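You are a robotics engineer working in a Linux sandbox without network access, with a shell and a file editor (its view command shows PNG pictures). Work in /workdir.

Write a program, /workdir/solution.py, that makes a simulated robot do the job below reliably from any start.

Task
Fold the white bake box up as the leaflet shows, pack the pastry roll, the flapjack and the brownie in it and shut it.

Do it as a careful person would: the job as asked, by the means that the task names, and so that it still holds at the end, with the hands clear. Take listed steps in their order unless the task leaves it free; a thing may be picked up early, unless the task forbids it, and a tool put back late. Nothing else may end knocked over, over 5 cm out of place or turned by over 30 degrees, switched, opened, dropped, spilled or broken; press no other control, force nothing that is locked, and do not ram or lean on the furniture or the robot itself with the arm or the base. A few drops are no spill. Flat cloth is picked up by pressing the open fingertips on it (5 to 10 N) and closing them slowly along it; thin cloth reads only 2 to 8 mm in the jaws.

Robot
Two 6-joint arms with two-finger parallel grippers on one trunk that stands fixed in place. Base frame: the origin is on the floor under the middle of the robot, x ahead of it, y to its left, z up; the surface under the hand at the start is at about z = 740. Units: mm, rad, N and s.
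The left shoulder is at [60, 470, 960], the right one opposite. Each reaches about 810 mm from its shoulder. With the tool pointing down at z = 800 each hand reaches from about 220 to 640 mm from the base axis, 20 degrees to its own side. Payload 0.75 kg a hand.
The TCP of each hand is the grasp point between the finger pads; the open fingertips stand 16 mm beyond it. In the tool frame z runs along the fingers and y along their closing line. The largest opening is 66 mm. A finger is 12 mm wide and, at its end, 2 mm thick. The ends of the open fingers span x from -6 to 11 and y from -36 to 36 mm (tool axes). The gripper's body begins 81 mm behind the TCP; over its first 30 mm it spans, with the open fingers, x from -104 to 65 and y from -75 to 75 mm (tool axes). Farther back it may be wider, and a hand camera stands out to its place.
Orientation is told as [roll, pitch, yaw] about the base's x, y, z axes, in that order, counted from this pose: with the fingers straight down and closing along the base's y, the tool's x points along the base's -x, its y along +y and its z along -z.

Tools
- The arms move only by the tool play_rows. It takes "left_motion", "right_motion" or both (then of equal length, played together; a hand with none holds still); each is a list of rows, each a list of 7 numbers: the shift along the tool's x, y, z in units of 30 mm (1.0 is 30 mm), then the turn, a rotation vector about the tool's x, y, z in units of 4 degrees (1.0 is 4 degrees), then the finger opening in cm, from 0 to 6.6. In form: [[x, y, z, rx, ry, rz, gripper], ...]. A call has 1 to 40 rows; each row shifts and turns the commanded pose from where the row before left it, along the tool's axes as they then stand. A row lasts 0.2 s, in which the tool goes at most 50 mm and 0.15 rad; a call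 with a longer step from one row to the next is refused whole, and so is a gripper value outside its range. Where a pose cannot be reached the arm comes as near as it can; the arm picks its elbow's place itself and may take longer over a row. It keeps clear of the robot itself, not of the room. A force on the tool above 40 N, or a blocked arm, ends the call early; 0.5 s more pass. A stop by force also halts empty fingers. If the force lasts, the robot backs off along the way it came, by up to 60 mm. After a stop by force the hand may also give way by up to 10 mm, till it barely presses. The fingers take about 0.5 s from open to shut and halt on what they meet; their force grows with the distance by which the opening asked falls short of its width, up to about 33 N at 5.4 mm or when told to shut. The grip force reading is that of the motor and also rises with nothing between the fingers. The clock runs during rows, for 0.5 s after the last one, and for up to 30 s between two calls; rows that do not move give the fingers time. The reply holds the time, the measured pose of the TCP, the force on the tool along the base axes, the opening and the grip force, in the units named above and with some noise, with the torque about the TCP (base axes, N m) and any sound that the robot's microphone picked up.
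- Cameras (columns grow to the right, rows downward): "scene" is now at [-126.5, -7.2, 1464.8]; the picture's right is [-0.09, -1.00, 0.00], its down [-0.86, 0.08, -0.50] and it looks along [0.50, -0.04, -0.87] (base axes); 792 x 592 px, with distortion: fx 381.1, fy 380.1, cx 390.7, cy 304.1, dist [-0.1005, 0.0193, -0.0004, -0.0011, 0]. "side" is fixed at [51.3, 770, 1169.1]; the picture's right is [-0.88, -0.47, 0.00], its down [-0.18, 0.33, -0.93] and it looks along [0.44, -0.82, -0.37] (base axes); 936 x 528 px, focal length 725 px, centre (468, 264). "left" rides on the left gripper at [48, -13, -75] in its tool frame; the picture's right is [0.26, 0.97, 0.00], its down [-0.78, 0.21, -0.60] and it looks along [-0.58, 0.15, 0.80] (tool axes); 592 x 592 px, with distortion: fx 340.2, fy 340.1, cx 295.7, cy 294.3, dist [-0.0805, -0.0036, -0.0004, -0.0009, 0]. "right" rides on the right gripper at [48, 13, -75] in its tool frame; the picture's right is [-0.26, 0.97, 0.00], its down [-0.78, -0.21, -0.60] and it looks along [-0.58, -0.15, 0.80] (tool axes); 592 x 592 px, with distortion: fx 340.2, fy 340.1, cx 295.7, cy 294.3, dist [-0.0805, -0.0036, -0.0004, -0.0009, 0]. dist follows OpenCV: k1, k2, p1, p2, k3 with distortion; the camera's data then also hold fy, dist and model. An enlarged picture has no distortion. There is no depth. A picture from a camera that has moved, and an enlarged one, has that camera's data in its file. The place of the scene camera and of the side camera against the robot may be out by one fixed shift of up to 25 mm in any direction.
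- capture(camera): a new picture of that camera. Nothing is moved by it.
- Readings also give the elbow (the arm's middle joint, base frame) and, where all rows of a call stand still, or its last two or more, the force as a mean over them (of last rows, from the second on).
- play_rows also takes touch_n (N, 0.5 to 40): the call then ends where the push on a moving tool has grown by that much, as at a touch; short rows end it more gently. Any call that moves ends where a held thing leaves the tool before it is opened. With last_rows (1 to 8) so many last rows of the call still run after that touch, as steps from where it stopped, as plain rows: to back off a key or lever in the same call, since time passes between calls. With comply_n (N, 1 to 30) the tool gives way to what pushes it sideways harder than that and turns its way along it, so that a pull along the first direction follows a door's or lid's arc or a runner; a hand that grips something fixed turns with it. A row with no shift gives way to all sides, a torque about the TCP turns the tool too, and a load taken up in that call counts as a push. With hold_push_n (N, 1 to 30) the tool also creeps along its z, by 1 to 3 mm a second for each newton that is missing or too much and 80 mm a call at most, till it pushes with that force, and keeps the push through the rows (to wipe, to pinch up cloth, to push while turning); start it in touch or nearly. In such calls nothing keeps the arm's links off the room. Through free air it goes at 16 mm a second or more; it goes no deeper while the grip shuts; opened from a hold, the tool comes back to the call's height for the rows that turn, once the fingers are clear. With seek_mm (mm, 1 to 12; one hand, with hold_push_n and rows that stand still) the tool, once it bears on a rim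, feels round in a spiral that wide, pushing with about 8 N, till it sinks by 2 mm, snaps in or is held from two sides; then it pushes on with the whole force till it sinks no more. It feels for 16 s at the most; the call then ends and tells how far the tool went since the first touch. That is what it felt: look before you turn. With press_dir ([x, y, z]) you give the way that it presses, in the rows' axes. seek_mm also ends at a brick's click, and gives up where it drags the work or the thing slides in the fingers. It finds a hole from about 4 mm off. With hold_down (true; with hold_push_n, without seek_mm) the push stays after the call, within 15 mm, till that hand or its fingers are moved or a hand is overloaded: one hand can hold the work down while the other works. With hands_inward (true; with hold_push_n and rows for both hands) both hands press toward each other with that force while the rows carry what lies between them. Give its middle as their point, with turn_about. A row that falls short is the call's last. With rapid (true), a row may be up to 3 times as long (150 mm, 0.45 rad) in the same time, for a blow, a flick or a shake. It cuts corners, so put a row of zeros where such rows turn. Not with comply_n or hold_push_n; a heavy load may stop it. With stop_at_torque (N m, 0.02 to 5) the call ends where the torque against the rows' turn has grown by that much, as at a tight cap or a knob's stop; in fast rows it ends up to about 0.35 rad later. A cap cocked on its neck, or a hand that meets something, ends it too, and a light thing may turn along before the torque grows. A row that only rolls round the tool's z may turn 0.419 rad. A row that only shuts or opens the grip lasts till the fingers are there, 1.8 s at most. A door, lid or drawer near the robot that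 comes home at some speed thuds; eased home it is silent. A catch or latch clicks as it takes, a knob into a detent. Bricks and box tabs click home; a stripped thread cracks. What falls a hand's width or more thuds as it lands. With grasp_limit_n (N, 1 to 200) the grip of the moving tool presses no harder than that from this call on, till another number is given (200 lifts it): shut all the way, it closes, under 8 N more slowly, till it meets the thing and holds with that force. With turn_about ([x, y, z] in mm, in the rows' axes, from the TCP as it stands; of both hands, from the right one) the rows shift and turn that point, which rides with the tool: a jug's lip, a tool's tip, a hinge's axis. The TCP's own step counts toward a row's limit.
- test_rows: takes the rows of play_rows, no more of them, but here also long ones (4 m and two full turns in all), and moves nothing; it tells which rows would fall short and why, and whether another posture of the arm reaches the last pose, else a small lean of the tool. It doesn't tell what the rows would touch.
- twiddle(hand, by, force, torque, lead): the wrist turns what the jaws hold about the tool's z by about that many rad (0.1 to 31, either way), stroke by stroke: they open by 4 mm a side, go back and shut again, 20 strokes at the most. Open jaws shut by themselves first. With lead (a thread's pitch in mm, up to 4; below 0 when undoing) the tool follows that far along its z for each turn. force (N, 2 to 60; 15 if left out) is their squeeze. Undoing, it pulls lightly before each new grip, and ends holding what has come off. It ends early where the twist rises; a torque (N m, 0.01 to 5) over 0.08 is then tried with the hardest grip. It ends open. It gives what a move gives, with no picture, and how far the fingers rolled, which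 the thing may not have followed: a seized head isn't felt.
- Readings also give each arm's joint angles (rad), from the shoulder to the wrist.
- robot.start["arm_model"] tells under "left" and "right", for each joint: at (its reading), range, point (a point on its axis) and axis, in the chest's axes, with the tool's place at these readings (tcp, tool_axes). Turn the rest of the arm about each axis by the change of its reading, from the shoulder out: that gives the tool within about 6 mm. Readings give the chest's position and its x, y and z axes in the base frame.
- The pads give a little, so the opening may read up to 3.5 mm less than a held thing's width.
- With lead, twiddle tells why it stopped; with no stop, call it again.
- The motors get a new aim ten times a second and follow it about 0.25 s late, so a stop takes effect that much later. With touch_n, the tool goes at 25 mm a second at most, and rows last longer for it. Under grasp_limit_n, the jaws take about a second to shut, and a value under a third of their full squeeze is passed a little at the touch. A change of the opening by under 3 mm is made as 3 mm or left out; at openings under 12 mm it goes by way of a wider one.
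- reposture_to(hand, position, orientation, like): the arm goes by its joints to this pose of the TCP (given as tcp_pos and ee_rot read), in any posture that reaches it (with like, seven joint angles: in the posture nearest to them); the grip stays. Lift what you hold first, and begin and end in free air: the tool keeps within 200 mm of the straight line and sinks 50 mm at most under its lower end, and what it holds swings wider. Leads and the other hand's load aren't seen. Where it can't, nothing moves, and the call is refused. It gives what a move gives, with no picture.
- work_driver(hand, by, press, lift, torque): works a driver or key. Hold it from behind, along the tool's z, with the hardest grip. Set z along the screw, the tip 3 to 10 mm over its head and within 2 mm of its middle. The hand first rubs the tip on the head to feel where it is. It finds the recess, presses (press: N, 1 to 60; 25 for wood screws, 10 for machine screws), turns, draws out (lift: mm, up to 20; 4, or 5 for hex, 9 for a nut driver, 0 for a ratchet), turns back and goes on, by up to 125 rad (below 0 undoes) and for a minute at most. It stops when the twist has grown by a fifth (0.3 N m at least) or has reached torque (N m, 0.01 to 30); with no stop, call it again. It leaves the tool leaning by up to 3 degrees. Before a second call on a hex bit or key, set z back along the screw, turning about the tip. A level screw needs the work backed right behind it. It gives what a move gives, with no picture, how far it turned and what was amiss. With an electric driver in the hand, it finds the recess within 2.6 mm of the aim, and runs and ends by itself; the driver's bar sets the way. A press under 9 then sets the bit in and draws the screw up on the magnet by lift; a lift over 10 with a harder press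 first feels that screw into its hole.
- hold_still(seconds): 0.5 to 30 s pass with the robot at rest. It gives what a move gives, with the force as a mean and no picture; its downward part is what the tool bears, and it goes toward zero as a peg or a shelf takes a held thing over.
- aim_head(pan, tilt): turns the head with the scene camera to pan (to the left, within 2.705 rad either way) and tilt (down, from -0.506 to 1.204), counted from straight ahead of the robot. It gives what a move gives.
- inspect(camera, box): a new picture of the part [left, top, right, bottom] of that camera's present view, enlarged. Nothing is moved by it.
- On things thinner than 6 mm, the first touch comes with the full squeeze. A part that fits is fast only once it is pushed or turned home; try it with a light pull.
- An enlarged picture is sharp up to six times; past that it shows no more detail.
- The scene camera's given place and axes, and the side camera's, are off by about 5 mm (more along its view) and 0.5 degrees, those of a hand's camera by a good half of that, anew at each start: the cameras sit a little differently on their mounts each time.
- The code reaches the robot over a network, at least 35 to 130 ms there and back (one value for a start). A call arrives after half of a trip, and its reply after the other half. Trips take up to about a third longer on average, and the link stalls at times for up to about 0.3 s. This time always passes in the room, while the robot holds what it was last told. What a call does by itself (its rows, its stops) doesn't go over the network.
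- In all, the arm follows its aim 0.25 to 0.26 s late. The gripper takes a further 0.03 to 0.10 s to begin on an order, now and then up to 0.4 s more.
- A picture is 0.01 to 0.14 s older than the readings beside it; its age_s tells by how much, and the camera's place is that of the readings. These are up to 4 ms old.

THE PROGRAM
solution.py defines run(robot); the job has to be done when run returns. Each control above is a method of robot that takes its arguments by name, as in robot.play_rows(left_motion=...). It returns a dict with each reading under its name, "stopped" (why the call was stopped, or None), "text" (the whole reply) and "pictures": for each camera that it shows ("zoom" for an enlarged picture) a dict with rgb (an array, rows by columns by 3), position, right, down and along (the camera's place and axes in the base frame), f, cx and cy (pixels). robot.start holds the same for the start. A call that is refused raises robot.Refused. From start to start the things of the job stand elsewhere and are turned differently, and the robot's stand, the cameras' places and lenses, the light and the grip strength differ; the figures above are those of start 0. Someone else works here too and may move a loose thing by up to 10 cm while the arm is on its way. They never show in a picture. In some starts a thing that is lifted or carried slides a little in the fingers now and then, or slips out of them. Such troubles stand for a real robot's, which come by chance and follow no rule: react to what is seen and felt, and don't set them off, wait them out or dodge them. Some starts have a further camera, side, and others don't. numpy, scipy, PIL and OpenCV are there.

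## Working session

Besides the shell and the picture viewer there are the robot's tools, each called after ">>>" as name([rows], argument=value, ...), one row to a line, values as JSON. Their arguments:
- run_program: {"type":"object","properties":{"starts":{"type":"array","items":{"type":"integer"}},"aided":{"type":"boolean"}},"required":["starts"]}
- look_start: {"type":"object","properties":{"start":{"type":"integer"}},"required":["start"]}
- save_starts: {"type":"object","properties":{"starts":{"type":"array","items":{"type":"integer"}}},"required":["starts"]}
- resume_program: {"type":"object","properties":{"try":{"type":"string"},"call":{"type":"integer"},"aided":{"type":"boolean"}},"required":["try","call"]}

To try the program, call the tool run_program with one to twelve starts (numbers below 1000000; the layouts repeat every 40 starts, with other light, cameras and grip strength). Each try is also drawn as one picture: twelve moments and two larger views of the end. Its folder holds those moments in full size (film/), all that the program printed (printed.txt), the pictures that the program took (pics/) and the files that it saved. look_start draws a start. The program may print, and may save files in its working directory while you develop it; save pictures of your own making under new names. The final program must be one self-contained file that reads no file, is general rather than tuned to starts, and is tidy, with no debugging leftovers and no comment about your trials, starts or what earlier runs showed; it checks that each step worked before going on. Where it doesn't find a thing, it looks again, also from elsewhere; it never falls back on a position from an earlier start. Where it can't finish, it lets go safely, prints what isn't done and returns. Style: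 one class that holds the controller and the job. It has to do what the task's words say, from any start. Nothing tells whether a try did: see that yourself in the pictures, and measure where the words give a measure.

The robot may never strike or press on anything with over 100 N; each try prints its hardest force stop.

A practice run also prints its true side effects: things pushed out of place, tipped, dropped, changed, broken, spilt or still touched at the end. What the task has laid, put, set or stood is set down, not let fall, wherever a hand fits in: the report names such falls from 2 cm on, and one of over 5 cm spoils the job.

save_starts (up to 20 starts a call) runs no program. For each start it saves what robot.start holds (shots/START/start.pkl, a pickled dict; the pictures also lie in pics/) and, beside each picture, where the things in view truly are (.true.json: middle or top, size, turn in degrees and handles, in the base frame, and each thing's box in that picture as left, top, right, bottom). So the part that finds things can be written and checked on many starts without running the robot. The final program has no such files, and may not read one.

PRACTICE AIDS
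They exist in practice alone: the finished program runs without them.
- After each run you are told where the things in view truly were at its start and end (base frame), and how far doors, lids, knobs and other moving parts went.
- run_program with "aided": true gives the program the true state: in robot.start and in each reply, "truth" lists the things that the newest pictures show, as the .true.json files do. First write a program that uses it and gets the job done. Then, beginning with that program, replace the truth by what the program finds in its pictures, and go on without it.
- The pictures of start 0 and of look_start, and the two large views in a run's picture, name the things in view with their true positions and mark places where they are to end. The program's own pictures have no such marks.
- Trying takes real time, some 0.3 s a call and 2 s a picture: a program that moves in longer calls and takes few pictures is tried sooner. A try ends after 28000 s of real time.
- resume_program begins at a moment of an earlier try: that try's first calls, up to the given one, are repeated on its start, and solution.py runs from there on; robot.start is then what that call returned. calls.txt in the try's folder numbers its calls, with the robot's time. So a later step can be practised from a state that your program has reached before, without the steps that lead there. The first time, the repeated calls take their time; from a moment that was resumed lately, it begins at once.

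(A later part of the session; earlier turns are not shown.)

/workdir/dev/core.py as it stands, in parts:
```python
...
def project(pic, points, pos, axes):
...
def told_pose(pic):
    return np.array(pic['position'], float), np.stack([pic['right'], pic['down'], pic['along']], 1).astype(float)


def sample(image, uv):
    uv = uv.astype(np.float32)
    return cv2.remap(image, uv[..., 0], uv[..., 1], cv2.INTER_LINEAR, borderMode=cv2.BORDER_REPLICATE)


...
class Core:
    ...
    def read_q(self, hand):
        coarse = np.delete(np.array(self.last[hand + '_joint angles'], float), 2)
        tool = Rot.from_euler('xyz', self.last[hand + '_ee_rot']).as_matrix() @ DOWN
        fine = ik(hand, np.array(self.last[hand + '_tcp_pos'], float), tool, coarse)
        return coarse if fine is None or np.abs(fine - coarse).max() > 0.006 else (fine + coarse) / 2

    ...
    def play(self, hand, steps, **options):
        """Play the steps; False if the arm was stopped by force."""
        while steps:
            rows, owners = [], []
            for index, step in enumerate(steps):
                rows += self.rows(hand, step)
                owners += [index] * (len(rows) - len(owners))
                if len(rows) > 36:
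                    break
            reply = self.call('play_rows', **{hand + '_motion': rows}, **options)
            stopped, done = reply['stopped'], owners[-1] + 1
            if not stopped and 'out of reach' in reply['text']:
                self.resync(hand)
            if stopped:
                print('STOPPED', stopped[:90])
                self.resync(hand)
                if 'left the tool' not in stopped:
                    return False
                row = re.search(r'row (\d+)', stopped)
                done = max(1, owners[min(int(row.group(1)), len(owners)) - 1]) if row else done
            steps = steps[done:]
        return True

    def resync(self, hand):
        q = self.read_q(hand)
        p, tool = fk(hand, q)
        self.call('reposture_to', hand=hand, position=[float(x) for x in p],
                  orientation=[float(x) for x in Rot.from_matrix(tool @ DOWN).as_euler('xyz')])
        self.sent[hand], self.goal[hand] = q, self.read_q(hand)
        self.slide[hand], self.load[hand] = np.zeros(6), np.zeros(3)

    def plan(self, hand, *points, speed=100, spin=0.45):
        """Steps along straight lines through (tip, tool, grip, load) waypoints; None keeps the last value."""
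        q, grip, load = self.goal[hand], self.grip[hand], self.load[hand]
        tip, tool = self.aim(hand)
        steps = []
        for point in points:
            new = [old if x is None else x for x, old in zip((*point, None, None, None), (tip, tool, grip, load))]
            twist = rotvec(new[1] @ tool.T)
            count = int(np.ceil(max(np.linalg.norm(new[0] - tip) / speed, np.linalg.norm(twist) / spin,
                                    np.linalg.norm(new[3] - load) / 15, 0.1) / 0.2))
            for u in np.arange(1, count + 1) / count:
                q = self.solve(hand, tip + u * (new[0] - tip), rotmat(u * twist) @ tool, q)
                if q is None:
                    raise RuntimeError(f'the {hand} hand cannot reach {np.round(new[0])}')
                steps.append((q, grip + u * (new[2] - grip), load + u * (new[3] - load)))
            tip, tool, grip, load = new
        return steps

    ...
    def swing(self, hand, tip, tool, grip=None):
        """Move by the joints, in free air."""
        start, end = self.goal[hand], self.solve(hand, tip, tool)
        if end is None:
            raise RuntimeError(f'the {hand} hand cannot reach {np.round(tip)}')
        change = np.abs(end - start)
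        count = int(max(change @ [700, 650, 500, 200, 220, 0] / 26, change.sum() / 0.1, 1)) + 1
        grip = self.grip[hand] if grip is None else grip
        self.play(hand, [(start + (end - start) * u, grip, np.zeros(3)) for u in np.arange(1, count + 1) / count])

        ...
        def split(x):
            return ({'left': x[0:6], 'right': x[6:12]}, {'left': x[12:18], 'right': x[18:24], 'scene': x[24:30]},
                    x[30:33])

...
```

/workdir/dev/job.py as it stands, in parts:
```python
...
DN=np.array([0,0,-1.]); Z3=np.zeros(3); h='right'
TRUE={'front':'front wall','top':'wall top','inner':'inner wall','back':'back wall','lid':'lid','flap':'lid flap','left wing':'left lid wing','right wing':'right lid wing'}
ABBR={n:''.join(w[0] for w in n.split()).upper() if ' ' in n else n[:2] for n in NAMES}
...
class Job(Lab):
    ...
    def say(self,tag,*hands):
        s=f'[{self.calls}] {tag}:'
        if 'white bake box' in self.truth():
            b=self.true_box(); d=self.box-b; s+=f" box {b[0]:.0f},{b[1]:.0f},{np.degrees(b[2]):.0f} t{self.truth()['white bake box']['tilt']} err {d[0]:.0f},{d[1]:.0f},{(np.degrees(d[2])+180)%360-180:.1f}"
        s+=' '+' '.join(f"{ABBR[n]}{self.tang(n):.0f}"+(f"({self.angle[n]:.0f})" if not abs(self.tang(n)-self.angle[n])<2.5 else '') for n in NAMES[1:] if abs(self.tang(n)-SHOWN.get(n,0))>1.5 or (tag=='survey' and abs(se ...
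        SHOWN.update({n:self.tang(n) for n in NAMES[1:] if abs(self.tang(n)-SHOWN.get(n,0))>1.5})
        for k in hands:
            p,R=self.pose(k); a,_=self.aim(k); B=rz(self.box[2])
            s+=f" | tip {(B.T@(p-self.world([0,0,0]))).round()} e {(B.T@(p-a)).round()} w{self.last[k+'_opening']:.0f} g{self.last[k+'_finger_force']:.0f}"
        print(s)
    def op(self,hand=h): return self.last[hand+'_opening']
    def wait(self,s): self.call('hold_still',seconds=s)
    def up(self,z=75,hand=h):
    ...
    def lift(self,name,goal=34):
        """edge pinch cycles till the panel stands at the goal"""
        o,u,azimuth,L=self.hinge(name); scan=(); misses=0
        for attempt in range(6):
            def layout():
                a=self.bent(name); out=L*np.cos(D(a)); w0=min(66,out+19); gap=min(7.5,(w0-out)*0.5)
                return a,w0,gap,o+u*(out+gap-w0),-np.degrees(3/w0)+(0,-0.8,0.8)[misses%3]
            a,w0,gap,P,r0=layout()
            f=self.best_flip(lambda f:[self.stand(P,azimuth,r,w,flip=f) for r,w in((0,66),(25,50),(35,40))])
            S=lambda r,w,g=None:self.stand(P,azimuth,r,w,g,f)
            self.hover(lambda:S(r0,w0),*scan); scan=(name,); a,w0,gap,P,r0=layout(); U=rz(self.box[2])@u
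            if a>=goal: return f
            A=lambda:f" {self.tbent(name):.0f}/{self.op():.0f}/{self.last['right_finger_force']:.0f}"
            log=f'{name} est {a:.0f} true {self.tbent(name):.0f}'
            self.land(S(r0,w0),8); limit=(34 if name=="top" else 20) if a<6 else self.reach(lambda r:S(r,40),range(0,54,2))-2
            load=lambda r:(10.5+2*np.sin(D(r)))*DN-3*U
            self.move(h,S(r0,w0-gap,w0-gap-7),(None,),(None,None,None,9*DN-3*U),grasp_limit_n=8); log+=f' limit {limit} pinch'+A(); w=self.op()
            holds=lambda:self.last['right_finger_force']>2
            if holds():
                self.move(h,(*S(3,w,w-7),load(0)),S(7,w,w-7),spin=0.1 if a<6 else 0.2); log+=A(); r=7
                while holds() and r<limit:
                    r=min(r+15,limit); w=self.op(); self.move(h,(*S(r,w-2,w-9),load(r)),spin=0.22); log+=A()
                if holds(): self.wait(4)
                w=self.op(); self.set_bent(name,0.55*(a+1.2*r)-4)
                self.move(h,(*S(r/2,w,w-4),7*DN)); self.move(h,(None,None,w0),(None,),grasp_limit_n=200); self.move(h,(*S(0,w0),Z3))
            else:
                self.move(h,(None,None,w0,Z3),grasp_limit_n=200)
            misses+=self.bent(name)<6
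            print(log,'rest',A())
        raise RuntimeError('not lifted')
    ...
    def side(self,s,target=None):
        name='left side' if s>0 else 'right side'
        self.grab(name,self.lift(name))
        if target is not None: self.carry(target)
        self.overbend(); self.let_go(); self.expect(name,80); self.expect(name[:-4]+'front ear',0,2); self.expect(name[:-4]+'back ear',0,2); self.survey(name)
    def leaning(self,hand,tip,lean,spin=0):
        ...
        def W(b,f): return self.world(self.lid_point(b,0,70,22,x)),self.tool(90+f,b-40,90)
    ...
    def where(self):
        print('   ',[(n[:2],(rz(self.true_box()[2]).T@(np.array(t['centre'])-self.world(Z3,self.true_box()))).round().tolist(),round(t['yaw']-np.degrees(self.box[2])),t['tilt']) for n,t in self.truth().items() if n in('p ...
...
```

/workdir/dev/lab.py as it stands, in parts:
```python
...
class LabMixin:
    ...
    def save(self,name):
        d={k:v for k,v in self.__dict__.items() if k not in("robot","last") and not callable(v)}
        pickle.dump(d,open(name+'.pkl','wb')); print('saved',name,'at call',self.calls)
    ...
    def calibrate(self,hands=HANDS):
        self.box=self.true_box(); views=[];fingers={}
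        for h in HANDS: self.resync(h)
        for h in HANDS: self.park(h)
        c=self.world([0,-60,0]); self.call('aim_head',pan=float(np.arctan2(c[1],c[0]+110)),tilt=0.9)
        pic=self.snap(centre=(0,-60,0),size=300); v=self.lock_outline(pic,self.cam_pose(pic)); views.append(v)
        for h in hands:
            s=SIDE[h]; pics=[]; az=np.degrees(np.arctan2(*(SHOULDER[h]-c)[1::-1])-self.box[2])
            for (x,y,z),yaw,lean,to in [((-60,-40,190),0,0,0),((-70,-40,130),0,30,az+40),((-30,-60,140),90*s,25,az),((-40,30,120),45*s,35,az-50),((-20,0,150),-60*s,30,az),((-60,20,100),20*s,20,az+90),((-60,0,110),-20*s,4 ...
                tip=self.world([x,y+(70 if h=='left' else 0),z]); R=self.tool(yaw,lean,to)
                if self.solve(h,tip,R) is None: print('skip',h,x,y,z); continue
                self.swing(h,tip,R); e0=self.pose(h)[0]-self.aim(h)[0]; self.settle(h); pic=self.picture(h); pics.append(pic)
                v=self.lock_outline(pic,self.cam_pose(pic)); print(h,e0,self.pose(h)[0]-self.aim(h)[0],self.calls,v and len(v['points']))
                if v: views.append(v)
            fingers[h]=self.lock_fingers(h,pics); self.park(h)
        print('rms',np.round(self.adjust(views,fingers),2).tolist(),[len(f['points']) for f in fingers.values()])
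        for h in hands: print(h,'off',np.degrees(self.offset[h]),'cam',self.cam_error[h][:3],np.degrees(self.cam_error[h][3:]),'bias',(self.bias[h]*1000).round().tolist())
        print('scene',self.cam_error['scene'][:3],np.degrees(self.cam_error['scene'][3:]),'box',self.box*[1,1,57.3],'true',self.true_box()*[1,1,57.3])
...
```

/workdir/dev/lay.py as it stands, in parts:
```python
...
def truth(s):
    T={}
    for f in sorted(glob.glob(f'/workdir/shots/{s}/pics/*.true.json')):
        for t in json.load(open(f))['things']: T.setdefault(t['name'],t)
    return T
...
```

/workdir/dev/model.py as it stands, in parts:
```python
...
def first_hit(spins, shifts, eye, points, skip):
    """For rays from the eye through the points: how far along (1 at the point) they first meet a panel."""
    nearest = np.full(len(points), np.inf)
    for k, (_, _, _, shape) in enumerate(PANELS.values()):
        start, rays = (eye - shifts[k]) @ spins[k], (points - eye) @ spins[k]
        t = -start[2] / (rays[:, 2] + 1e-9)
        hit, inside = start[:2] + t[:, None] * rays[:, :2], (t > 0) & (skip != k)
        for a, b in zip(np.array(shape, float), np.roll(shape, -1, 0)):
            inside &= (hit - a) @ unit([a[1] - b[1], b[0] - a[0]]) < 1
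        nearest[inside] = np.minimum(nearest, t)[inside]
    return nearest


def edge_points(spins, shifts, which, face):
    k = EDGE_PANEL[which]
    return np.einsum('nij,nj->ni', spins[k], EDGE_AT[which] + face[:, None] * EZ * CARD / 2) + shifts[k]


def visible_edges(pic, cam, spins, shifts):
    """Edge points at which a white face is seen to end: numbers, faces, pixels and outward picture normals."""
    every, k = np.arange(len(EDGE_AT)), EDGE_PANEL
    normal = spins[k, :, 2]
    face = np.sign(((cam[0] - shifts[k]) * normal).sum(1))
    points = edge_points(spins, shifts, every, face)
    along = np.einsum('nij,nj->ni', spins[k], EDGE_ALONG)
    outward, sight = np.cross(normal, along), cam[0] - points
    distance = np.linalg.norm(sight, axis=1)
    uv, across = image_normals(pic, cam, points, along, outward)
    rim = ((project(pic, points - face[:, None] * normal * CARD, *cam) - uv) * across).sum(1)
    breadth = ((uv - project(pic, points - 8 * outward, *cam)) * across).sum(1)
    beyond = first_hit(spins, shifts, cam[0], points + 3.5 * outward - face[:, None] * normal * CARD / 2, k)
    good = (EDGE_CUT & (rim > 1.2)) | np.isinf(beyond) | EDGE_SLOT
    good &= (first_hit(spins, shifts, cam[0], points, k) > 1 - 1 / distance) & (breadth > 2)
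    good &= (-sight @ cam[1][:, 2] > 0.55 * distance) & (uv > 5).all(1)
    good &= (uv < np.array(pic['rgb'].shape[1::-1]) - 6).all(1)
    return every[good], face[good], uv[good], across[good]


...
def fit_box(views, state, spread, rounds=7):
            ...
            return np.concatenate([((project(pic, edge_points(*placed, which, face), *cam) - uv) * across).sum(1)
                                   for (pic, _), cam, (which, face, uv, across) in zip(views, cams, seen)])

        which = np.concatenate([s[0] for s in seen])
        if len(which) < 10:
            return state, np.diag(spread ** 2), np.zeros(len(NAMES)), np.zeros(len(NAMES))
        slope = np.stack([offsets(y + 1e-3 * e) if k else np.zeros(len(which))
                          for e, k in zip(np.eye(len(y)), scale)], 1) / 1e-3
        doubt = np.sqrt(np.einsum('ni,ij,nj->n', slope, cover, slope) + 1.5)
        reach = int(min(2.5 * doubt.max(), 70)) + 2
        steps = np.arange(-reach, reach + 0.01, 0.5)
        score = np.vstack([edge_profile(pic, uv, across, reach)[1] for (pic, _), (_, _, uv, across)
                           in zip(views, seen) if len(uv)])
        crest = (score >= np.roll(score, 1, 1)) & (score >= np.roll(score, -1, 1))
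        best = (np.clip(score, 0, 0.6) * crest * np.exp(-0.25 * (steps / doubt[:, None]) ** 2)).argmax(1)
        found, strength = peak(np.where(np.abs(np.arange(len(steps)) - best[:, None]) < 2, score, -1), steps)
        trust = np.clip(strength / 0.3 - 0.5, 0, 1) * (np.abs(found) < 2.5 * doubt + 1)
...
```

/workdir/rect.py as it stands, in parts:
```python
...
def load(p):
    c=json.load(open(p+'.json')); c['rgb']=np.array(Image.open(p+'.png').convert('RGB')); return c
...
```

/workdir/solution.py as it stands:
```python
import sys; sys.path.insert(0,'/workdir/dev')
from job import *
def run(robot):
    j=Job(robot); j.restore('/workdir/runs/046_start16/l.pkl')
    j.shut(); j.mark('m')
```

```bash
cd /workdir; grep -h "j\.\(pin\|ear\)" runs/029_start16/solution.py runs/028_start16/solution.py| cut -c1-220; tail -n 6 runs/038_start16/solution.py | cut -c1-260
cat > dev/an12.py <<'E'
import sys; sys.path.insert(0,'/workdir/dev')
from lay import *
import matplotlib
E
cat > dev/an12.py <<'E'
import sys; sys.path.insert(0,'/workdir/dev')
from lay import *
np.set_printoptions(precision=2,suppress=True,linewidth=200)
rows={k:[] for k in ('pastry roll','flapjack','brownie','baking sheet','wood')}; zs=set(); W=[]
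for s in range(40):
    T=truth(s); p=pickle.load(open(f'shots/{s}/start.pkl','rb'))['pictures']['scene']; cam=told_pose(p); zs.add(T['white bake box']['foot_top_z'][0])
    def col(c):
        g=np.array([[x,y,0] for x in range(-6,7,3) for y in range(-6,7,3)])+c
        return np.median(sample(p['rgb'].astype(np.float32),project(p,g,*cam)[None])[0],0)
    white=col(np.array(T['white bake box']['centre'])); W.append(white)
    J={t['name']:t for t in json.load(open(f'shots/{s}/pics/000_scene.true.json'))['things']}
    for n in list(rows)[:3]:
        if n in J:
            l,t,r,b=J[n]['box']; u,v=(l+r)//2,(t+b)//2; rows[n].append(np.median(p['rgb'][v-3:v+2,u-3:u+4].reshape(-1,3),0)/white)
    rows['baking sheet'].append(col((np.array(T['flapjack']['centre'])+T['brownie']['centre'])/2-[0,0,11])/white)
    rows['wood'].append(col(np.array([260,T['white bake box']['centre'][1]+220,740]))/white)
print(zs,np.percentile(W,[0,50,100],axis=0).tolist())
for k,v in rows.items():
    v=np.array(v); f=np.c_[np.log(v[:,0]/v[:,2]),np.log(v[:,0]/v[:,1]),v[:,0]]; print(k,len(v),'R/B,R/G,R',*[np.percentile(f[:,i],[5,25,50,75,95]) for i in range(3)])
E
python dev/an12.py; ls runs/046_start16/pics | tr '\n' ' ' | cut -c1-900
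```

```text
        j.pin((-sx*68,158,3))
        for sy in (1,-1): j.ear(sx,sy)
        j.pin((-sx*60,158,3))
        for sy in (1,-1): j.ear(sx,sy)
    tip=j.world((0,69,55)); R=j.tool(90)
    j.swing(h,tip+[0,0,50],R,0); j.move(h,(tip+[0,0,6],)); j.settle(h)
    for F in (4,8,14,22):
        j.move(h,(tip,None,None,F*DN),(None,),speed=20); j.snap('side',(0,50,30),130) if F==22 else j.picture('scene'); j.say(f'press {F}',h); print(j.last['right_contact_force'])
    print(j.last['text'][:1500])
    j.move(h,(None,None,None,Z3)); j.up(100); look(); j.survey(); j.mark('g')
{740.0} [[119.349609375, 117.3779296875, 112.53125], [155.099609375, 150.21875, 140.0615234375], [197.0, 188.75, 172.96875]]
pastry roll 40 R/B,R/G,R [0.62 0.7  0.75 0.77 0.82] [0.2  0.22 0.24 0.25 0.26] [0.58 0.7  0.89 0.96 1.07]
flapjack 40 R/B,R/G,R [0.85 0.9  0.93 0.95 1.  ] [0.27 0.28 0.28 0.29 0.29] [0.62 0.73 0.83 0.94 1.05]
brownie 40 R/B,R/G,R [0.53 0.58 0.61 0.67 0.73] [0.33 0.35 0.37 0.38 0.41] [0.3  0.37 0.42 0.48 0.55]
baking sheet 40 R/B,R/G,R [0.01 0.05 0.32 0.6  0.93] [0.02 0.03 0.13 0.31 0.36] [0.34 0.4  0.47 0.54 0.84]
wood 40 R/B,R/G,R [0.41 0.44 0.47 0.48 0.51] [0.16 0.17 0.18 0.18 0.2 ] [0.76 0.88 0.93 1.04 1.14]
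1013_zoom.json 1013_zoom.png 1018_zoom.json 1018_zoom.png 1027_zoom.json 1027_zoom.png 1042_zoom.json 1042_zoom.png 820_right.json 820_right.png 840_zoom.json 840_zoom.png 844_right.json 844_right.png 863_zoom.json 863_zoom.png 878_zoom.json 878_zoom.png 909_zoom.json 909_zoom.png 911_scene.json 911_scene.png 919_left.json 919_left.png 930_scene.json 930_scene.png 931_scene.json 931_scene.png 939_left.json 939_left.png 952_scene.json 952_scene.png 960_scene.json 960_scene.png 961_scene.json 961_scene.png 968_left.json 968_left.png 979_scene.json 979_scene.png 986_zoom.json 986_zoom.png 
```

```bash
cd /workdir; python - <<'E'
from PIL import Image
import numpy as np,cv2
d='runs/046_start16/pics/'
ims=[np.array(Image.open(d+f).convert('RGB')) for f in ('919_left.png','939_left.png','968_left.png')]
sc=np.array(Image.open(d+'911_scene.png').convert('RGB'))[120:330,150:400]
sc=cv2.resize(sc,(476,400),interpolation=cv2.INTER_CUBIC)
Image.fromarray(np.hstack([cv2.resize(i,(400,400)) for i in ims]+[sc])).save('v/a.png')
E
```

```text
(no output)
```

View /workdir/v/a.png

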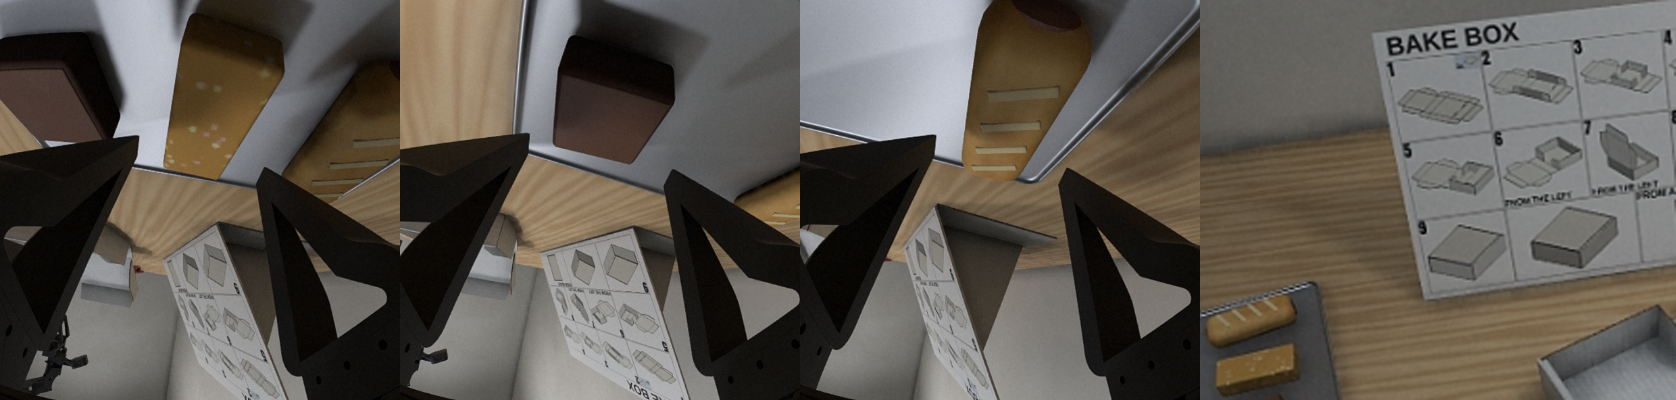

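```bash
mkdir -p /workdir/src; cd /workdir/src; cat > p1.py <<'E'
"""Folds the bake box as the leaflet shows, packs the three bakes in it and shuts it.

Lengths are in mm, forces in N and the angles of hinges and hands in degrees. The box's own frame has its origin
on the table under the middle of the base, +y towards the front wall and +x towards the left side wall. Card springs
back to about 0.58 of the angle it was held at, so each crease is bent well past the angle it is to keep.
"""
import itertools
import re

import cv2
import numpy as np
from scipy.optimize import least_squares, minimize
from scipy.spatial.transform import Rotation

LEFT, RIGHT = HANDS = ('left', 'right')
SIDE = {LEFT: -1, RIGHT: 1}
SHOULDER = {LEFT: np.array([60., 470, 960]), RIGHT: np.array([60., -470, 960])}
REST = {LEFT: np.array([320., 500, 950]), RIGHT: np.array([300., -560, 950])}
UPPER, CRANK, FORE, HAND = np.hypot(300, 60), np.arctan2(60, 300), 300., 200.
Q_MIN = np.array([-3.05, -1.81, 0.04, -3.05, -1.83, -3.05])
Q_MAX = np.array([3.05, 1.22, 3.10, 3.05, 2.19, 3.05])
STIFFNESS = np.array([200., 130, 160, 60, 100, 40])
DOWN = np.diag([-1., 1, -1])
FLANGE = np.array([[0, 0, 1.], [0, 1, 0], [-1, 0, 0]])
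TIP = np.array([3.8, 0, 16.3])
HAND_CORNERS = np.array([(x, y, -97) for x, y in ((-108, 0), (61, 0), (0, 75), (0, -75))] + [(0, 0, 0), (0, 0, -216)])
EX, EY, EZ = np.eye(3)
ZERO = np.zeros(3)
TABLE, CARD, KEPT_SHARE = 740., 3., 0.58

# Places (x, y, yaw) of the box at which the arms reach what they need, clear of the tray and the leaflet.
FOR_WALLS = (390, -235, 0)
FOR_LOCKING = (378, -122, 0)
FOR_NEAR_WING = (388, -150, 0)
FOR_FAR_WING = (382, -135, -8)
FOR_PACKING = (360, -135, 20)

# Views for the hands' calibration: fingertips from the middle of the blank, then spin, lean and way of the lean.
VIEWS = {
    RIGHT: [(-60, 20, 190, 0, 0, 0), (-70, 20, 130, 0, 30, -110), (-30, 0, 140, 90, 25, -150),
            (-40, 90, 120, 45, 35, 160), (-20, 60, 150, -60, 30, -150), (-60, 80, 100, 20, 20, -60)],
    LEFT: [(-60, 260, 130, -70, 25, 120)],
}

# Name: length, width, height, squareness, colour (log red/green and red/blue against the card's), lane in the box.
BAKES = {
    'pastry roll': (100, 40, 28, 4, (0.24, 0.75), -40),
    'flapjack': (85, 38, 22, 14, (0.28, 0.93), 40),
    'brownie': (52, 48, 24, 14, (0.37, 0.61), 0),
}
WOOD = np.array([0.18, 0.47])


def mirrored(half):
    return half + [(-x, y) for x, y in half[::-1]]


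def blank_panels():
    """Name: parent, a point of the hinge, the way from the hinge to the free end, outline; all lying flat."""
    panels = {
        'base': (None, (0, 0), (0, 1), mirrored([(91.5, 74), (91.5, -74)])),
        'front': ('base', (0, 74), (0, 1), mirrored([(92.4, 125.2), (92.4, 74)])),
        'top': ('front', (0, 125.2), (0, 1), mirrored([(88.6, 131.9), (88.6, 125.2)])),
        'inner': ('top', (0, 131.9), (0, 1), mirrored([(85.5, 180), (88.4, 131.9)])),
        'back': ('base', (0, -74), (0, -1), mirrored([(91.4, -74), (91.4, -125)])),
        'lid': ('back', (0, -125), (0, -1), mirrored([(87, -125), (87, -263.2)])),
        'flap': ('lid', (0, -263.2), (0, -1), mirrored([(82, -263.2), (70.5, -305.5)])),
    }
    for s, side in ((1, 'left'), (-1, 'right')):
        for name, parent, at, way, shape in (
                ('side', 'base', (91.5, 0), (1, 0), [(91.5, 72), (142, 72), (142, -72), (91.5, -72)]),
                ('front ear', side + ' side', (118, 70.7), (0, 1),
                 [(94.6, 70.7), (94.6, 129.5), (130.5, 129.5), (140, 110.5), (140, 70.7)]),
                ('back ear', side + ' side', (118, -70.7), (0, -1),
                 [(140, -70.7), (140, -110.5), (130.5, -129.5), (94.6, -129.5), (94.6, -70.7)]),
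                ('wing', 'lid', (86.8, -210), (1, 0),
                 [(86.8, -132), (97, -134), (110, -146), (122, -163), (129.5, -179), (129.5, -239.5), (86.8, -255)])):
            panels[f'{side} {name}'] = (parent, (s * at[0], at[1]), (s * way[0], way[1]),
                                        [(s * x, y) for x, y in shape][::s])
    return panels


PANELS = blank_panels()
HINGES = list(PANELS)[1:]
INDEX = {name: i for i, name in enumerate(PANELS)}


# ---------------------------------------------------------------- geometry and kinematics

def sin(degrees):
    return np.sin(np.radians(degrees))


def cos(degrees):
    return np.cos(np.radians(degrees))


def bearing(v):
    return np.degrees(np.arctan2(v[1], v[0]))


def wrap(degrees, period=360):
    return (degrees + period / 2) % period - period / 2


def rx(degrees):
    c, s = cos(degrees), sin(degrees)
    return np.array([[1, 0, 0], [0, c, -s], [0, s, c]])


def ry(degrees):
    c, s = cos(degrees), sin(degrees)
    return np.array([[c, 0, s], [0, 1, 0], [-s, 0, c]])


def rz(degrees):
    c, s = cos(degrees), sin(degrees)
    return np.array([[c, -s, 0], [s, c, 0], [0, 0, 1]])


def rotvec(m):
    return Rotation.from_matrix(m).as_rotvec()


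def rotmat(v):
    return Rotation.from_rotvec(v).as_matrix()


def unit(v):
    v = np.asarray(v, float)
    return v / (np.linalg.norm(v, axis=-1, keepdims=True) + 1e-12)


def tilted(spin, lean=0, way=0):
    """Tool axes: fingers down and turned by spin, then the wrist leant over towards the bearing 'way'."""
    return rz(way) @ ry(lean) @ rz(spin - way) @ DOWN


def chain(hand, q):
    """The TCP, the tool's axes, and a point and the axis of each joint."""
    s, base, a = SIDE[hand], SHOULDER[hand], np.degrees(q)
    heading = rz(s * a[0])
    elbow = base + heading @ ry(a[1] + np.degrees(CRANK))[:, 2] * UPPER
    fore = heading @ ry(a[1] + a[2] - 90)
    wrist = elbow + fore[:, 0] * FORE
    rolled = fore @ rx(s * a[3])
    bent = rolled @ ry(a[4])
    tool = bent @ rx(s * a[5]) @ FLANGE
    points = np.array([base, base, elbow, wrist, wrist, wrist])
    axes = np.array([s * EZ, heading[:, 1], heading[:, 1], s * fore[:, 0], rolled[:, 1], s * bent[:, 0]])
    return wrist + tool[:, 2] * HAND, tool, points, axes


def fk(hand, q):
    return chain(hand, q)[:2]


def ik(hand, p, tool, near=None):
    s = SIDE[hand]
    w = p - tool[:, 2] * HAND - SHOULDER[hand]
    heading, r, d = np.arctan2(w[1], w[0]), np.hypot(w[0], w[1]), np.linalg.norm(w)
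    if not 60 < d < UPPER + FORE - 0.3:
        return None
    a = np.arctan2(r, w[2]) - np.arccos((UPPER ** 2 + d * d - FORE ** 2) / (2 * UPPER * d))
    f = np.arctan2(UPPER * np.cos(a) - w[2], r - UPPER * np.sin(a))
    m = (rz(np.degrees(heading)) @ ry(np.degrees(f))).T @ tool @ FLANGE.T
    q = np.array([s * heading, a - CRANK, f - a + CRANK + np.pi / 2, s * np.arctan2(m[1, 0], -m[2, 0]),
                  np.arccos(np.clip(m[0, 0], -1, 1)), s * np.arctan2(m[0, 1], m[0, 2])])
    flipped = q * [1, 1, 1, 1, -1, 1] + [0, 0, 0, np.pi, 0, np.pi]
    if near is None:
        return q if abs(q[3]) < 2.4 else wrap(flipped, 2 * np.pi)
    return min((near + wrap(x - near, 2 * np.pi) for x in (q, flipped)), key=lambda x: np.abs(x - near).sum())


def gravity(hand, q):
    _, tool, points, axes = chain(hand, q)
    base, elbow, wrist = points[0], points[2], points[3]
    torque = np.zeros(6)
    for mass, centre, last in ((0.8, base + 0.6 * (elbow - base), 2), (0.9, elbow + 0.6 * (wrist - elbow), 3),
                               (0.65, wrist + tool @ [-10, 0, 85], 6)):
        arm = (centre - points[:last]) / 1000
        torque[:last] += 9.81 * mass * (axes[:last, 1] * arm[:, 0] - axes[:last, 0] * arm[:, 1])
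    return torque


def frames(state):
    """For a state (x, y, yaw, hinge angles): rotation and shift of each panel's middle plane from the flat blank."""
    spins, shifts = [rz(state[2])], [np.array([state[0], state[1], TABLE + CARD / 2])]
    for name, angle in zip(HINGES, state[3:]):
        parent, at, way, _ = PANELS[name]
        at, k = np.array([*at, 0.]), INDEX[parent]
        fold = rx(angle * way[1]) if way[1] else ry(-angle * way[0])
        spins.append(spins[k] @ fold)
        shifts.append(shifts[k] + spins[k] @ (at - fold @ at))
    return np.array(spins), np.array(shifts)


def panel_corners(state):
    return [np.c_[shape, np.zeros(len(shape))] @ spin.T + shift
            for spin, shift, (*_, shape) in zip(*frames(state), PANELS.values())]


def first_hit(spins, shifts, eye, points, skip=-1):
    """For rays from the eye through the points: how far along (1 at the point) they first meet a panel."""
    nearest = np.full(len(points), np.inf)
    for k, (*_, shape) in enumerate(PANELS.values()):
        start, rays = (eye - shifts[k]) @ spins[k], (points - eye) @ spins[k]
        t = -start[2] / (rays[:, 2] + 1e-9)
        hit, inside = start[:2] + t[:, None] * rays[:, :2], (t > 0) & (skip != k)
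        for a, b in zip(np.array(shape, float), np.roll(shape, -1, 0)):
            inside &= (hit - a) @ unit([a[1] - b[1], b[0] - a[0]]) < 1
        nearest[inside] = np.minimum(nearest, t)[inside]
    return nearest


def edge_table(step=5):
    """Points along the panels' edges: place, tangent, panel, whether cut rather than creased, whether of a slot."""
    rows = []
    loops = [(name, shape) for name, (*_, shape) in PANELS.items()]
    loops += [('base', [(x - 18, 65.5), (x + 18, 65.5), (x + 18, 70.2), (x - 18, 70.2)]) for x in (-50, 50)]
    for number, (name, shape) in enumerate(loops):
        slot = number >= len(PANELS)
        creases = [] if slot else [p for n, p in PANELS.items() if name in (n, p[0]) and p[0]]
        for a, b in zip(np.array(shape, float), np.roll(shape, -1, 0)):
            length = np.linalg.norm(b - a)
            for u in np.linspace(3, length - 3, int(length / step)) / length if length > 10 else ():
                p = a + u * (b - a)
                cut = all(abs((p - at) @ np.array(way)) > 1.5 for _, at, way, _ in creases)
                if name == 'inner' and p[1] > 179 and 30 < abs(p[0]) < 70:
                    p = p + [0, 3] if 36 < abs(p[0]) < 64 else None
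                if p is not None:
                    rows.append([*p, 0, *((b - a) / length), 0, INDEX[name], cut, slot])
    rows = np.array(rows)
    return rows[:, :3], rows[:, 3:6], rows[:, 6].astype(int), rows[:, 7] > 0, rows[:, 8] > 0


EDGE_AT, EDGE_ALONG, EDGE_PANEL, EDGE_CUT, EDGE_SLOT = edge_table()
FLAT = np.zeros(3 + len(HINGES))
ON_OUTLINE = np.isinf(first_hit(*frames(FLAT), 1e5 * EZ, EDGE_AT + 8 * np.cross(EZ, EDGE_ALONG) + TABLE * EZ))


# ---------------------------------------------------------------- vision

def project(pic, points, eye, axes):
    d = (points - eye) @ axes
    z = np.maximum(d[..., 2], 1.)
    x, y = d[..., 0] / z, d[..., 1] / z
    if 'dist' in pic:
        k1, k2, p1, p2, k3 = pic['dist']
        r = np.minimum(x * x + y * y, 2.5)
        s = 1 + k1 * r + k2 * r * r + k3 * r ** 3
        x, y = x * s + 2 * p1 * x * y + p2 * (r + 2 * x * x), y * s + p1 * (r + 2 * y * y) + 2 * p2 * x * y
    return np.stack([pic['cx'] + pic['f'] * x, pic['cy'] + pic.get('fy', pic['f']) * y], -1)


def in_view(pic, cam, points):
    uv, sight = project(pic, points, *cam), unit(points - cam[0])
    return (uv > 5).all(-1) & (uv < np.array(pic['rgb'].shape[1::-1]) - 6).all(-1) & (sight @ cam[1][:, 2] > 0.55)


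def told_pose(pic):
    return np.array(pic['position'], float), np.stack([pic['right'], pic['down'], pic['along']], 1).astype(float)


def mount(hand, error=np.zeros(6)):
    """Place and axes of a hand's camera in the tool's frame."""
    s = SIDE[hand]
    axes = np.array([[-0.2568 * s, -0.7752, -0.5772], [0.9665, -0.206 * s, -0.1534 * s], [0, -0.5973, 0.802]])
    return np.array([47.85, 12.3 * s, -74.6]) + error[:3], rotmat(error[3:]) @ rotmat(rotvec(axes))


def prepare(pic):
    """Adds to a picture how white each pixel is, and where no dark body (an arm, a finger) hides the view."""
    rgb = pic['smooth'] = cv2.GaussianBlur(pic['rgb'].astype(np.float32), (0, 0), 0.7)
    level = np.percentile(rgb[..., 2], 98)
    dark = cv2.morphologyEx((rgb[..., 0] < 0.36 * level).astype(np.uint8), cv2.MORPH_OPEN, np.ones((9, 9)))
    pic['white'] = (rgb[..., 2] - 0.6 * rgb[..., 0]) / level
    pic['clear'] = 1 - cv2.dilate(dark, np.ones((9, 9))).astype(np.float32)
    return pic


def sample(image, uv):
    grid = uv.astype(np.float32).reshape(-1, *uv.shape[-2:])
    found = cv2.remap(image, grid[..., 0], grid[..., 1], cv2.INTER_LINEAR, borderMode=cv2.BORDER_REPLICATE)
    return found.reshape(uv.shape[:-1] + image.shape[2:])


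def tints(rgb):
    return np.log((rgb[..., :1] + 3) / (rgb[..., 1:] + 3))


def image_normals(pic, cam, points, tangents, outward):
    uv = project(pic, points, *cam)
    normal = unit((project(pic, points + 0.1 * tangents, *cam) - uv)[:, ::-1] * [1, -1])
    normal *= np.where(((project(pic, points + 0.1 * outward, *cam) - uv) * normal).sum(1) < 0, -1, 1)[:, None]
    return uv, normal


def peak(score, steps):
    rows = np.arange(len(score))
    k = np.clip(score.argmax(1), 1, score.shape[1] - 2)
    a, b, c = score[rows, k - 1], score[rows, k], score[rows, k + 1]
    shift = np.clip(0.5 * (a - c) / np.minimum(a - 2 * b + c, -1e-6), -0.5, 0.5)
    return steps[k] + shift * (steps[1] - steps[0]), b


def placed(points, box):
    return np.asarray(points, float) @ rz(box[2]).T + [box[0], box[1], TABLE]


def match_outline(pic, cam, box):
    """Edge points of the flat blank that agree with one camera pose near the given one, or None."""
    points, along = EDGE_AT[ON_OUTLINE] + CARD * EZ, EDGE_ALONG[ON_OUTLINE] @ rz(box[2]).T
    places = placed(points, box)
    for reach in (40, 25, 12, 6, 3):
        uv, normal = image_normals(pic, cam, places, along, np.cross(EZ, along))
        steps = np.arange(-reach - 6, reach + 6.01, 0.5)
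        rgb = sample(pic['smooth'], uv[:, None] + normal[:, None] * steps[:, None])
        blue, tint = rgb[..., 2], (rgb[..., 0] - rgb[..., 2]) / (rgb[..., 0] + rgb[..., 2] + 10)
        shift, strength = peak((blue[:, 10:-14] - blue[:, 14:-10]) * (tint[:, 24:] - tint[:, 6:-18] > 0.1),
                               steps[12:-12])
        found, good = uv + normal * shift[:, None], (strength > 8) & in_view(pic, cam, places)
        if good.sum() < 25:
            return None
        centre = places[good].mean(0)

        def moved(x):
            spin = rotmat(x[3:] / 200)
            return centre + spin @ (cam[0] - centre) + x[:3], spin @ cam[1]

        fit = least_squares(lambda x: np.r_[((project(pic, places, *moved(x)) - found) * normal).sum(1) * good,
                                            x * 0.01 * reach], np.zeros(6), loss='cauchy', f_scale=reach / 6)
        cam = moved(fit.x)
    agree = good & (np.abs(fit.fun[:-6]) < 0.8)
    if agree.sum() < max(40, 0.7 * good.sum()):
        return None
    card, wood = (np.median(tints(sample(pic['smooth'], (found + normal * d)[agree])), 0) for d in (-7, 14))
    return dict(pic=pic, points=points[agree], found=found[agree], normal=normal[agree], tints=(card, wood))


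def match_fingers(hand, pics):
    """Edge points of the open fingers in the pictures of their hand's camera."""
    rows = []
    for s in (1, -1):
        y = s * pics[0]['opening'] / 2
        for a, b, outward, count in (([-1.07, y, 16.36], [8.61, y, 16.36], EZ, 6),
                                     ([-1.07, y, 16.36], [-15.07, y + s * 3.76, -23.64], -EX, 12),
                                     ([8.61, y + s * 2.66, 16.36], [13.81, y + s * 12.88, -8.64], [0, s, 0.4], 10)):
            along = unit(np.subtract(b, a))
            rows += [(p, along, outward) for p in np.linspace(a + 1.5 * along, b - 1.5 * along, count)]
    points, tangents, outward = np.array(rows, float).transpose(1, 0, 2)
    grey = np.max([p['smooth'].mean(2) for p in pics], 0)
    grey = np.minimum(grey, 2 * np.percentile(grey, 10) + 60)
    pic, (eye, axes), error = pics[0], mount(hand), np.zeros(3)
    for reach in (30, 18, 8, 4, 3):
        uv, normal = image_normals(pic, (eye + error, axes), points, tangents, outward)
        steps = np.arange(-reach - 1, reach + 1.01, 0.25)
        line = sample(grey, uv[:, None] + normal[:, None] * steps[:, None])
        shift, strength = peak(line[:, 8:] - line[:, :-8], steps[4:-4])
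        found, good = uv + normal * shift[:, None], strength > 12
        fit = least_squares(lambda x: np.r_[((project(pic, points, eye + x, axes) - found) * normal).sum(1) * good,
                                            x * 0.03 * reach], error, loss='cauchy', f_scale=reach / 6)
        error = fit.x
    good &= np.abs(fit.fun[:-3]) < 1.2
    return dict(pic=pic, points=points[good], found=found[good], normal=normal[good])


def edge_points(spins, shifts, which, face):
    k = EDGE_PANEL[which]
    return np.einsum('nij,nj->ni', spins[k], EDGE_AT[which] + face[:, None] * EZ * CARD / 2) + shifts[k]


def visible_edges(pic, cam, spins, shifts):
    """Edge points at which a white face is seen to end: numbers, faces, pixels and outward picture normals."""
    every, k = np.arange(len(EDGE_AT)), EDGE_PANEL
    normal = spins[k, :, 2]
    face = np.sign(((cam[0] - shifts[k]) * normal).sum(1))
    points = edge_points(spins, shifts, every, face)
    along = np.einsum('nij,nj->ni', spins[k], EDGE_ALONG)
    outward = np.cross(normal, along)
    uv, across = image_normals(pic, cam, points, along, outward)
    rim = ((project(pic, points - face[:, None] * normal * CARD, *cam) - uv) * across).sum(1)
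    breadth = ((uv - project(pic, points - 8 * outward, *cam)) * across).sum(1)
    beyond = first_hit(spins, shifts, cam[0], points + 3.5 * outward - face[:, None] * normal * CARD / 2, k)
    good = ((EDGE_CUT & (rim > 1.2)) | np.isinf(beyond) | EDGE_SLOT) & (breadth > 2) & in_view(pic, cam, points)
    good &= first_hit(spins, shifts, cam[0], points, k) > 1 - 1 / np.linalg.norm(points - cam[0], axis=1)
    return every[good], face[good], uv[good], across[good]


def edge_profile(pic, uv, across, reach):
    """How much like the end of a white face the picture looks at each half pixel along the normals."""
    if not len(uv):
        return np.zeros((0, int(4 * reach) + 1))
    line = uv[:, None] + across[:, None] * np.arange(-reach - 1.5, reach + 1.51, 0.5)[:, None]
    white = sample(pic['white'], line)
    return (white[:, :-6] - white[:, 6:]) * sample(pic['clear'], line)[:, 3:-3] / 0.3


def edge_marks(view, state, panels=PANELS):
    """For each edge point of these panels that should show in a view, how clearly it does (0 to 1)."""
    which, _, uv, across = visible_edges(*view, *frames(state))
    keep = np.isin(EDGE_PANEL[which], [INDEX[name] for name in panels])
    if keep.any():
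        keep &= sample(view[0]['clear'], uv) > 0.5
    return np.clip(edge_profile(view[0], uv[keep], across[keep], 2.5).max(1) / 0.5, 0, 1)


def fit_box(views, state, spread):
    """Fits a state of the box, known to within the spread, to views (picture, camera pose)."""
    free = np.flatnonzero(spread > 0)
    slack = [[1.5, 1.5, 1, 0.004, 0.004, 0.004 * (len(views) > 1)]] + [[0, 0, 1, 0.006, 0.006, 0]] * (len(views) - 1)
    scale = np.r_[spread[free], np.ravel(slack)]
    y, cover = np.zeros(len(scale)), np.eye(len(scale))

    def unpack(y):
        now, cams = state.copy(), []
        now[free] += (y * scale)[:len(free)]
        for (_, (eye, axes)), nudge in zip(views, (y * scale)[len(free):].reshape(-1, 6)):
            spot, spin = eye + axes[:, 2] * (TABLE - eye[2]) / min(axes[2, 2], -0.5), rotmat(nudge[3:])
            cams.append((spot + spin @ (eye - spot) + nudge[:3], spin @ axes))
        return now, frames(now), cams

    def offsets(y, seen):
        _, panels, cams = unpack(y)
        return np.concatenate([((project(pic, edge_points(*panels, which, face), *cam) - uv) * across).sum(1)
                               for (pic, _), cam, (which, face, uv, across) in zip(views, cams, seen)])

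    for _ in range(7):
        _, panels, cams = unpack(y)
        seen = [visible_edges(pic, cam, *panels) for (pic, _), cam in zip(views, cams)]
        if sum(len(s[0]) for s in seen) < 10:
            break
        slope = np.stack([offsets(y + 1e-3 * e, seen) for e in np.eye(len(y))], 1) / 1e-3
        doubt = np.sqrt(np.einsum('ni,ij,nj->n', slope, cover, slope) + 1.5)
        reach = int(min(2.5 * doubt.max(), 70)) + 2
        steps = np.arange(-reach, reach + 0.01, 0.5)
        score = np.vstack([edge_profile(pic, uv, across, reach) for (pic, _), (*_, uv, across) in zip(views, seen)])
        crest = (score >= np.roll(score, 1, 1)) & (score >= np.roll(score, -1, 1))
        best = (np.clip(score, 0, 0.6) * crest * np.exp(-0.25 * (steps / doubt[:, None]) ** 2)).argmax(1)
        found, strength = peak(np.where(np.abs(np.arange(len(steps)) - best[:, None]) < 2, score, -1), steps)
        trust = np.clip(strength / 0.3 - 0.5, 0, 1) * (np.abs(found) < 2.5 * doubt + 1)
        move = np.zeros(len(y))
        for width in (1, 0.5, 0.25, 0.25):
            noise = np.hypot(width * doubt, 0.8)
            weight = trust / (1 + ((found - slope @ move) / noise) ** 2) ** 2 / (noise ** 2 * 6)
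            known = slope.T @ (slope * weight[:, None]) + np.eye(len(y))
            move = np.linalg.solve(known, slope.T @ (weight * found) - y)
        y, cover = y + move, np.linalg.inv(known) + cover * 0.3
    now, _, cams = unpack(y)
    return now, [(pic, cam) for (pic, _), cam in zip(views, cams)]


def table_grid(cell, z):
    xs, ys = np.arange(100, 850, cell), np.arange(-800, 600, cell)
    return np.stack([*np.meshgrid(xs, ys, indexing='ij'), np.full((len(xs), len(ys)), z)], -1)


def stamp(polygons, cell, half):
    """A picture, on the table's grid, of polygons given about its middle."""
    image = np.zeros((2 * half + 1, 2 * half + 1), np.uint8)
    for polygon in polygons:
        cv2.fillPoly(image, [np.round((polygon[:, 1::-1] / cell + half) * 8).astype(np.int32)], 1, shift=3)
    return image


def search_box(view, state, yaws, cell=4.):
    """Coarse search for the box's outline against the table: likely places (x, y, yaw), best first."""
    pic, (eye, _) = view
    grid, half, found = table_grid(cell, TABLE), int(360 / cell), []
    uv = project(pic, grid, *view[1])
    known, tint = in_view(*view, grid) & (sample(pic['clear'], uv) > 0.5), tints(sample(pic['smooth'], uv))[..., 1]
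    near = known & (np.abs(grid[..., 0] - 420) < 200) & (np.abs(grid[..., 1] + 200) < 450)
    if near.sum() < 500:
        return []
    card, wood = np.percentile(tint[near], [8, 70])
    evidence = np.clip((card + wood - 2 * tint) / (wood - card + 1e-6) * 2, -1, 1) * known
    evidence = np.pad(evidence.astype(np.float32), half)
    for yaw in yaws:
        rays = [corners - eye for corners in panel_corners(np.r_[state[:2], yaw, state[3:]])]
        shape = stamp([(eye + r * (TABLE - eye[2]) / r[:, 2:])[:, :2] - state[:2] for r in rays], cell, half)
        ring = np.ones((9, 9))
        pattern = 2.3 * shape - cv2.dilate(shape, ring) - cv2.erode(shape, ring)
        match = cv2.matchTemplate(evidence, pattern.astype(np.float32), cv2.TM_CCORR)
        best = np.unravel_index(match.argmax(), match.shape)
        found.append((match[best], (*grid[best][:2], yaw)))
    return [place for _, place in sorted(found, reverse=True)]


def bake_shape(name):
    *size, power = BAKES[name][:4]
    ways = np.array([(cos(b) * cos(a), cos(b) * sin(a), sin(b))
                     for a in range(0, 360, 15) for b in (-60, -35, -15, 0, 15, 35, 60)])
    return (ways / (np.abs(ways) ** power).sum(1, keepdims=True) ** (1 / power) + EZ) * size / 2 + 3.5 * EZ


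def fit_bake(view, name, start, spread):
    """Fits a bake's outline to a picture's warm patches: its place (x, y, yaw) and a mark of up to 3."""
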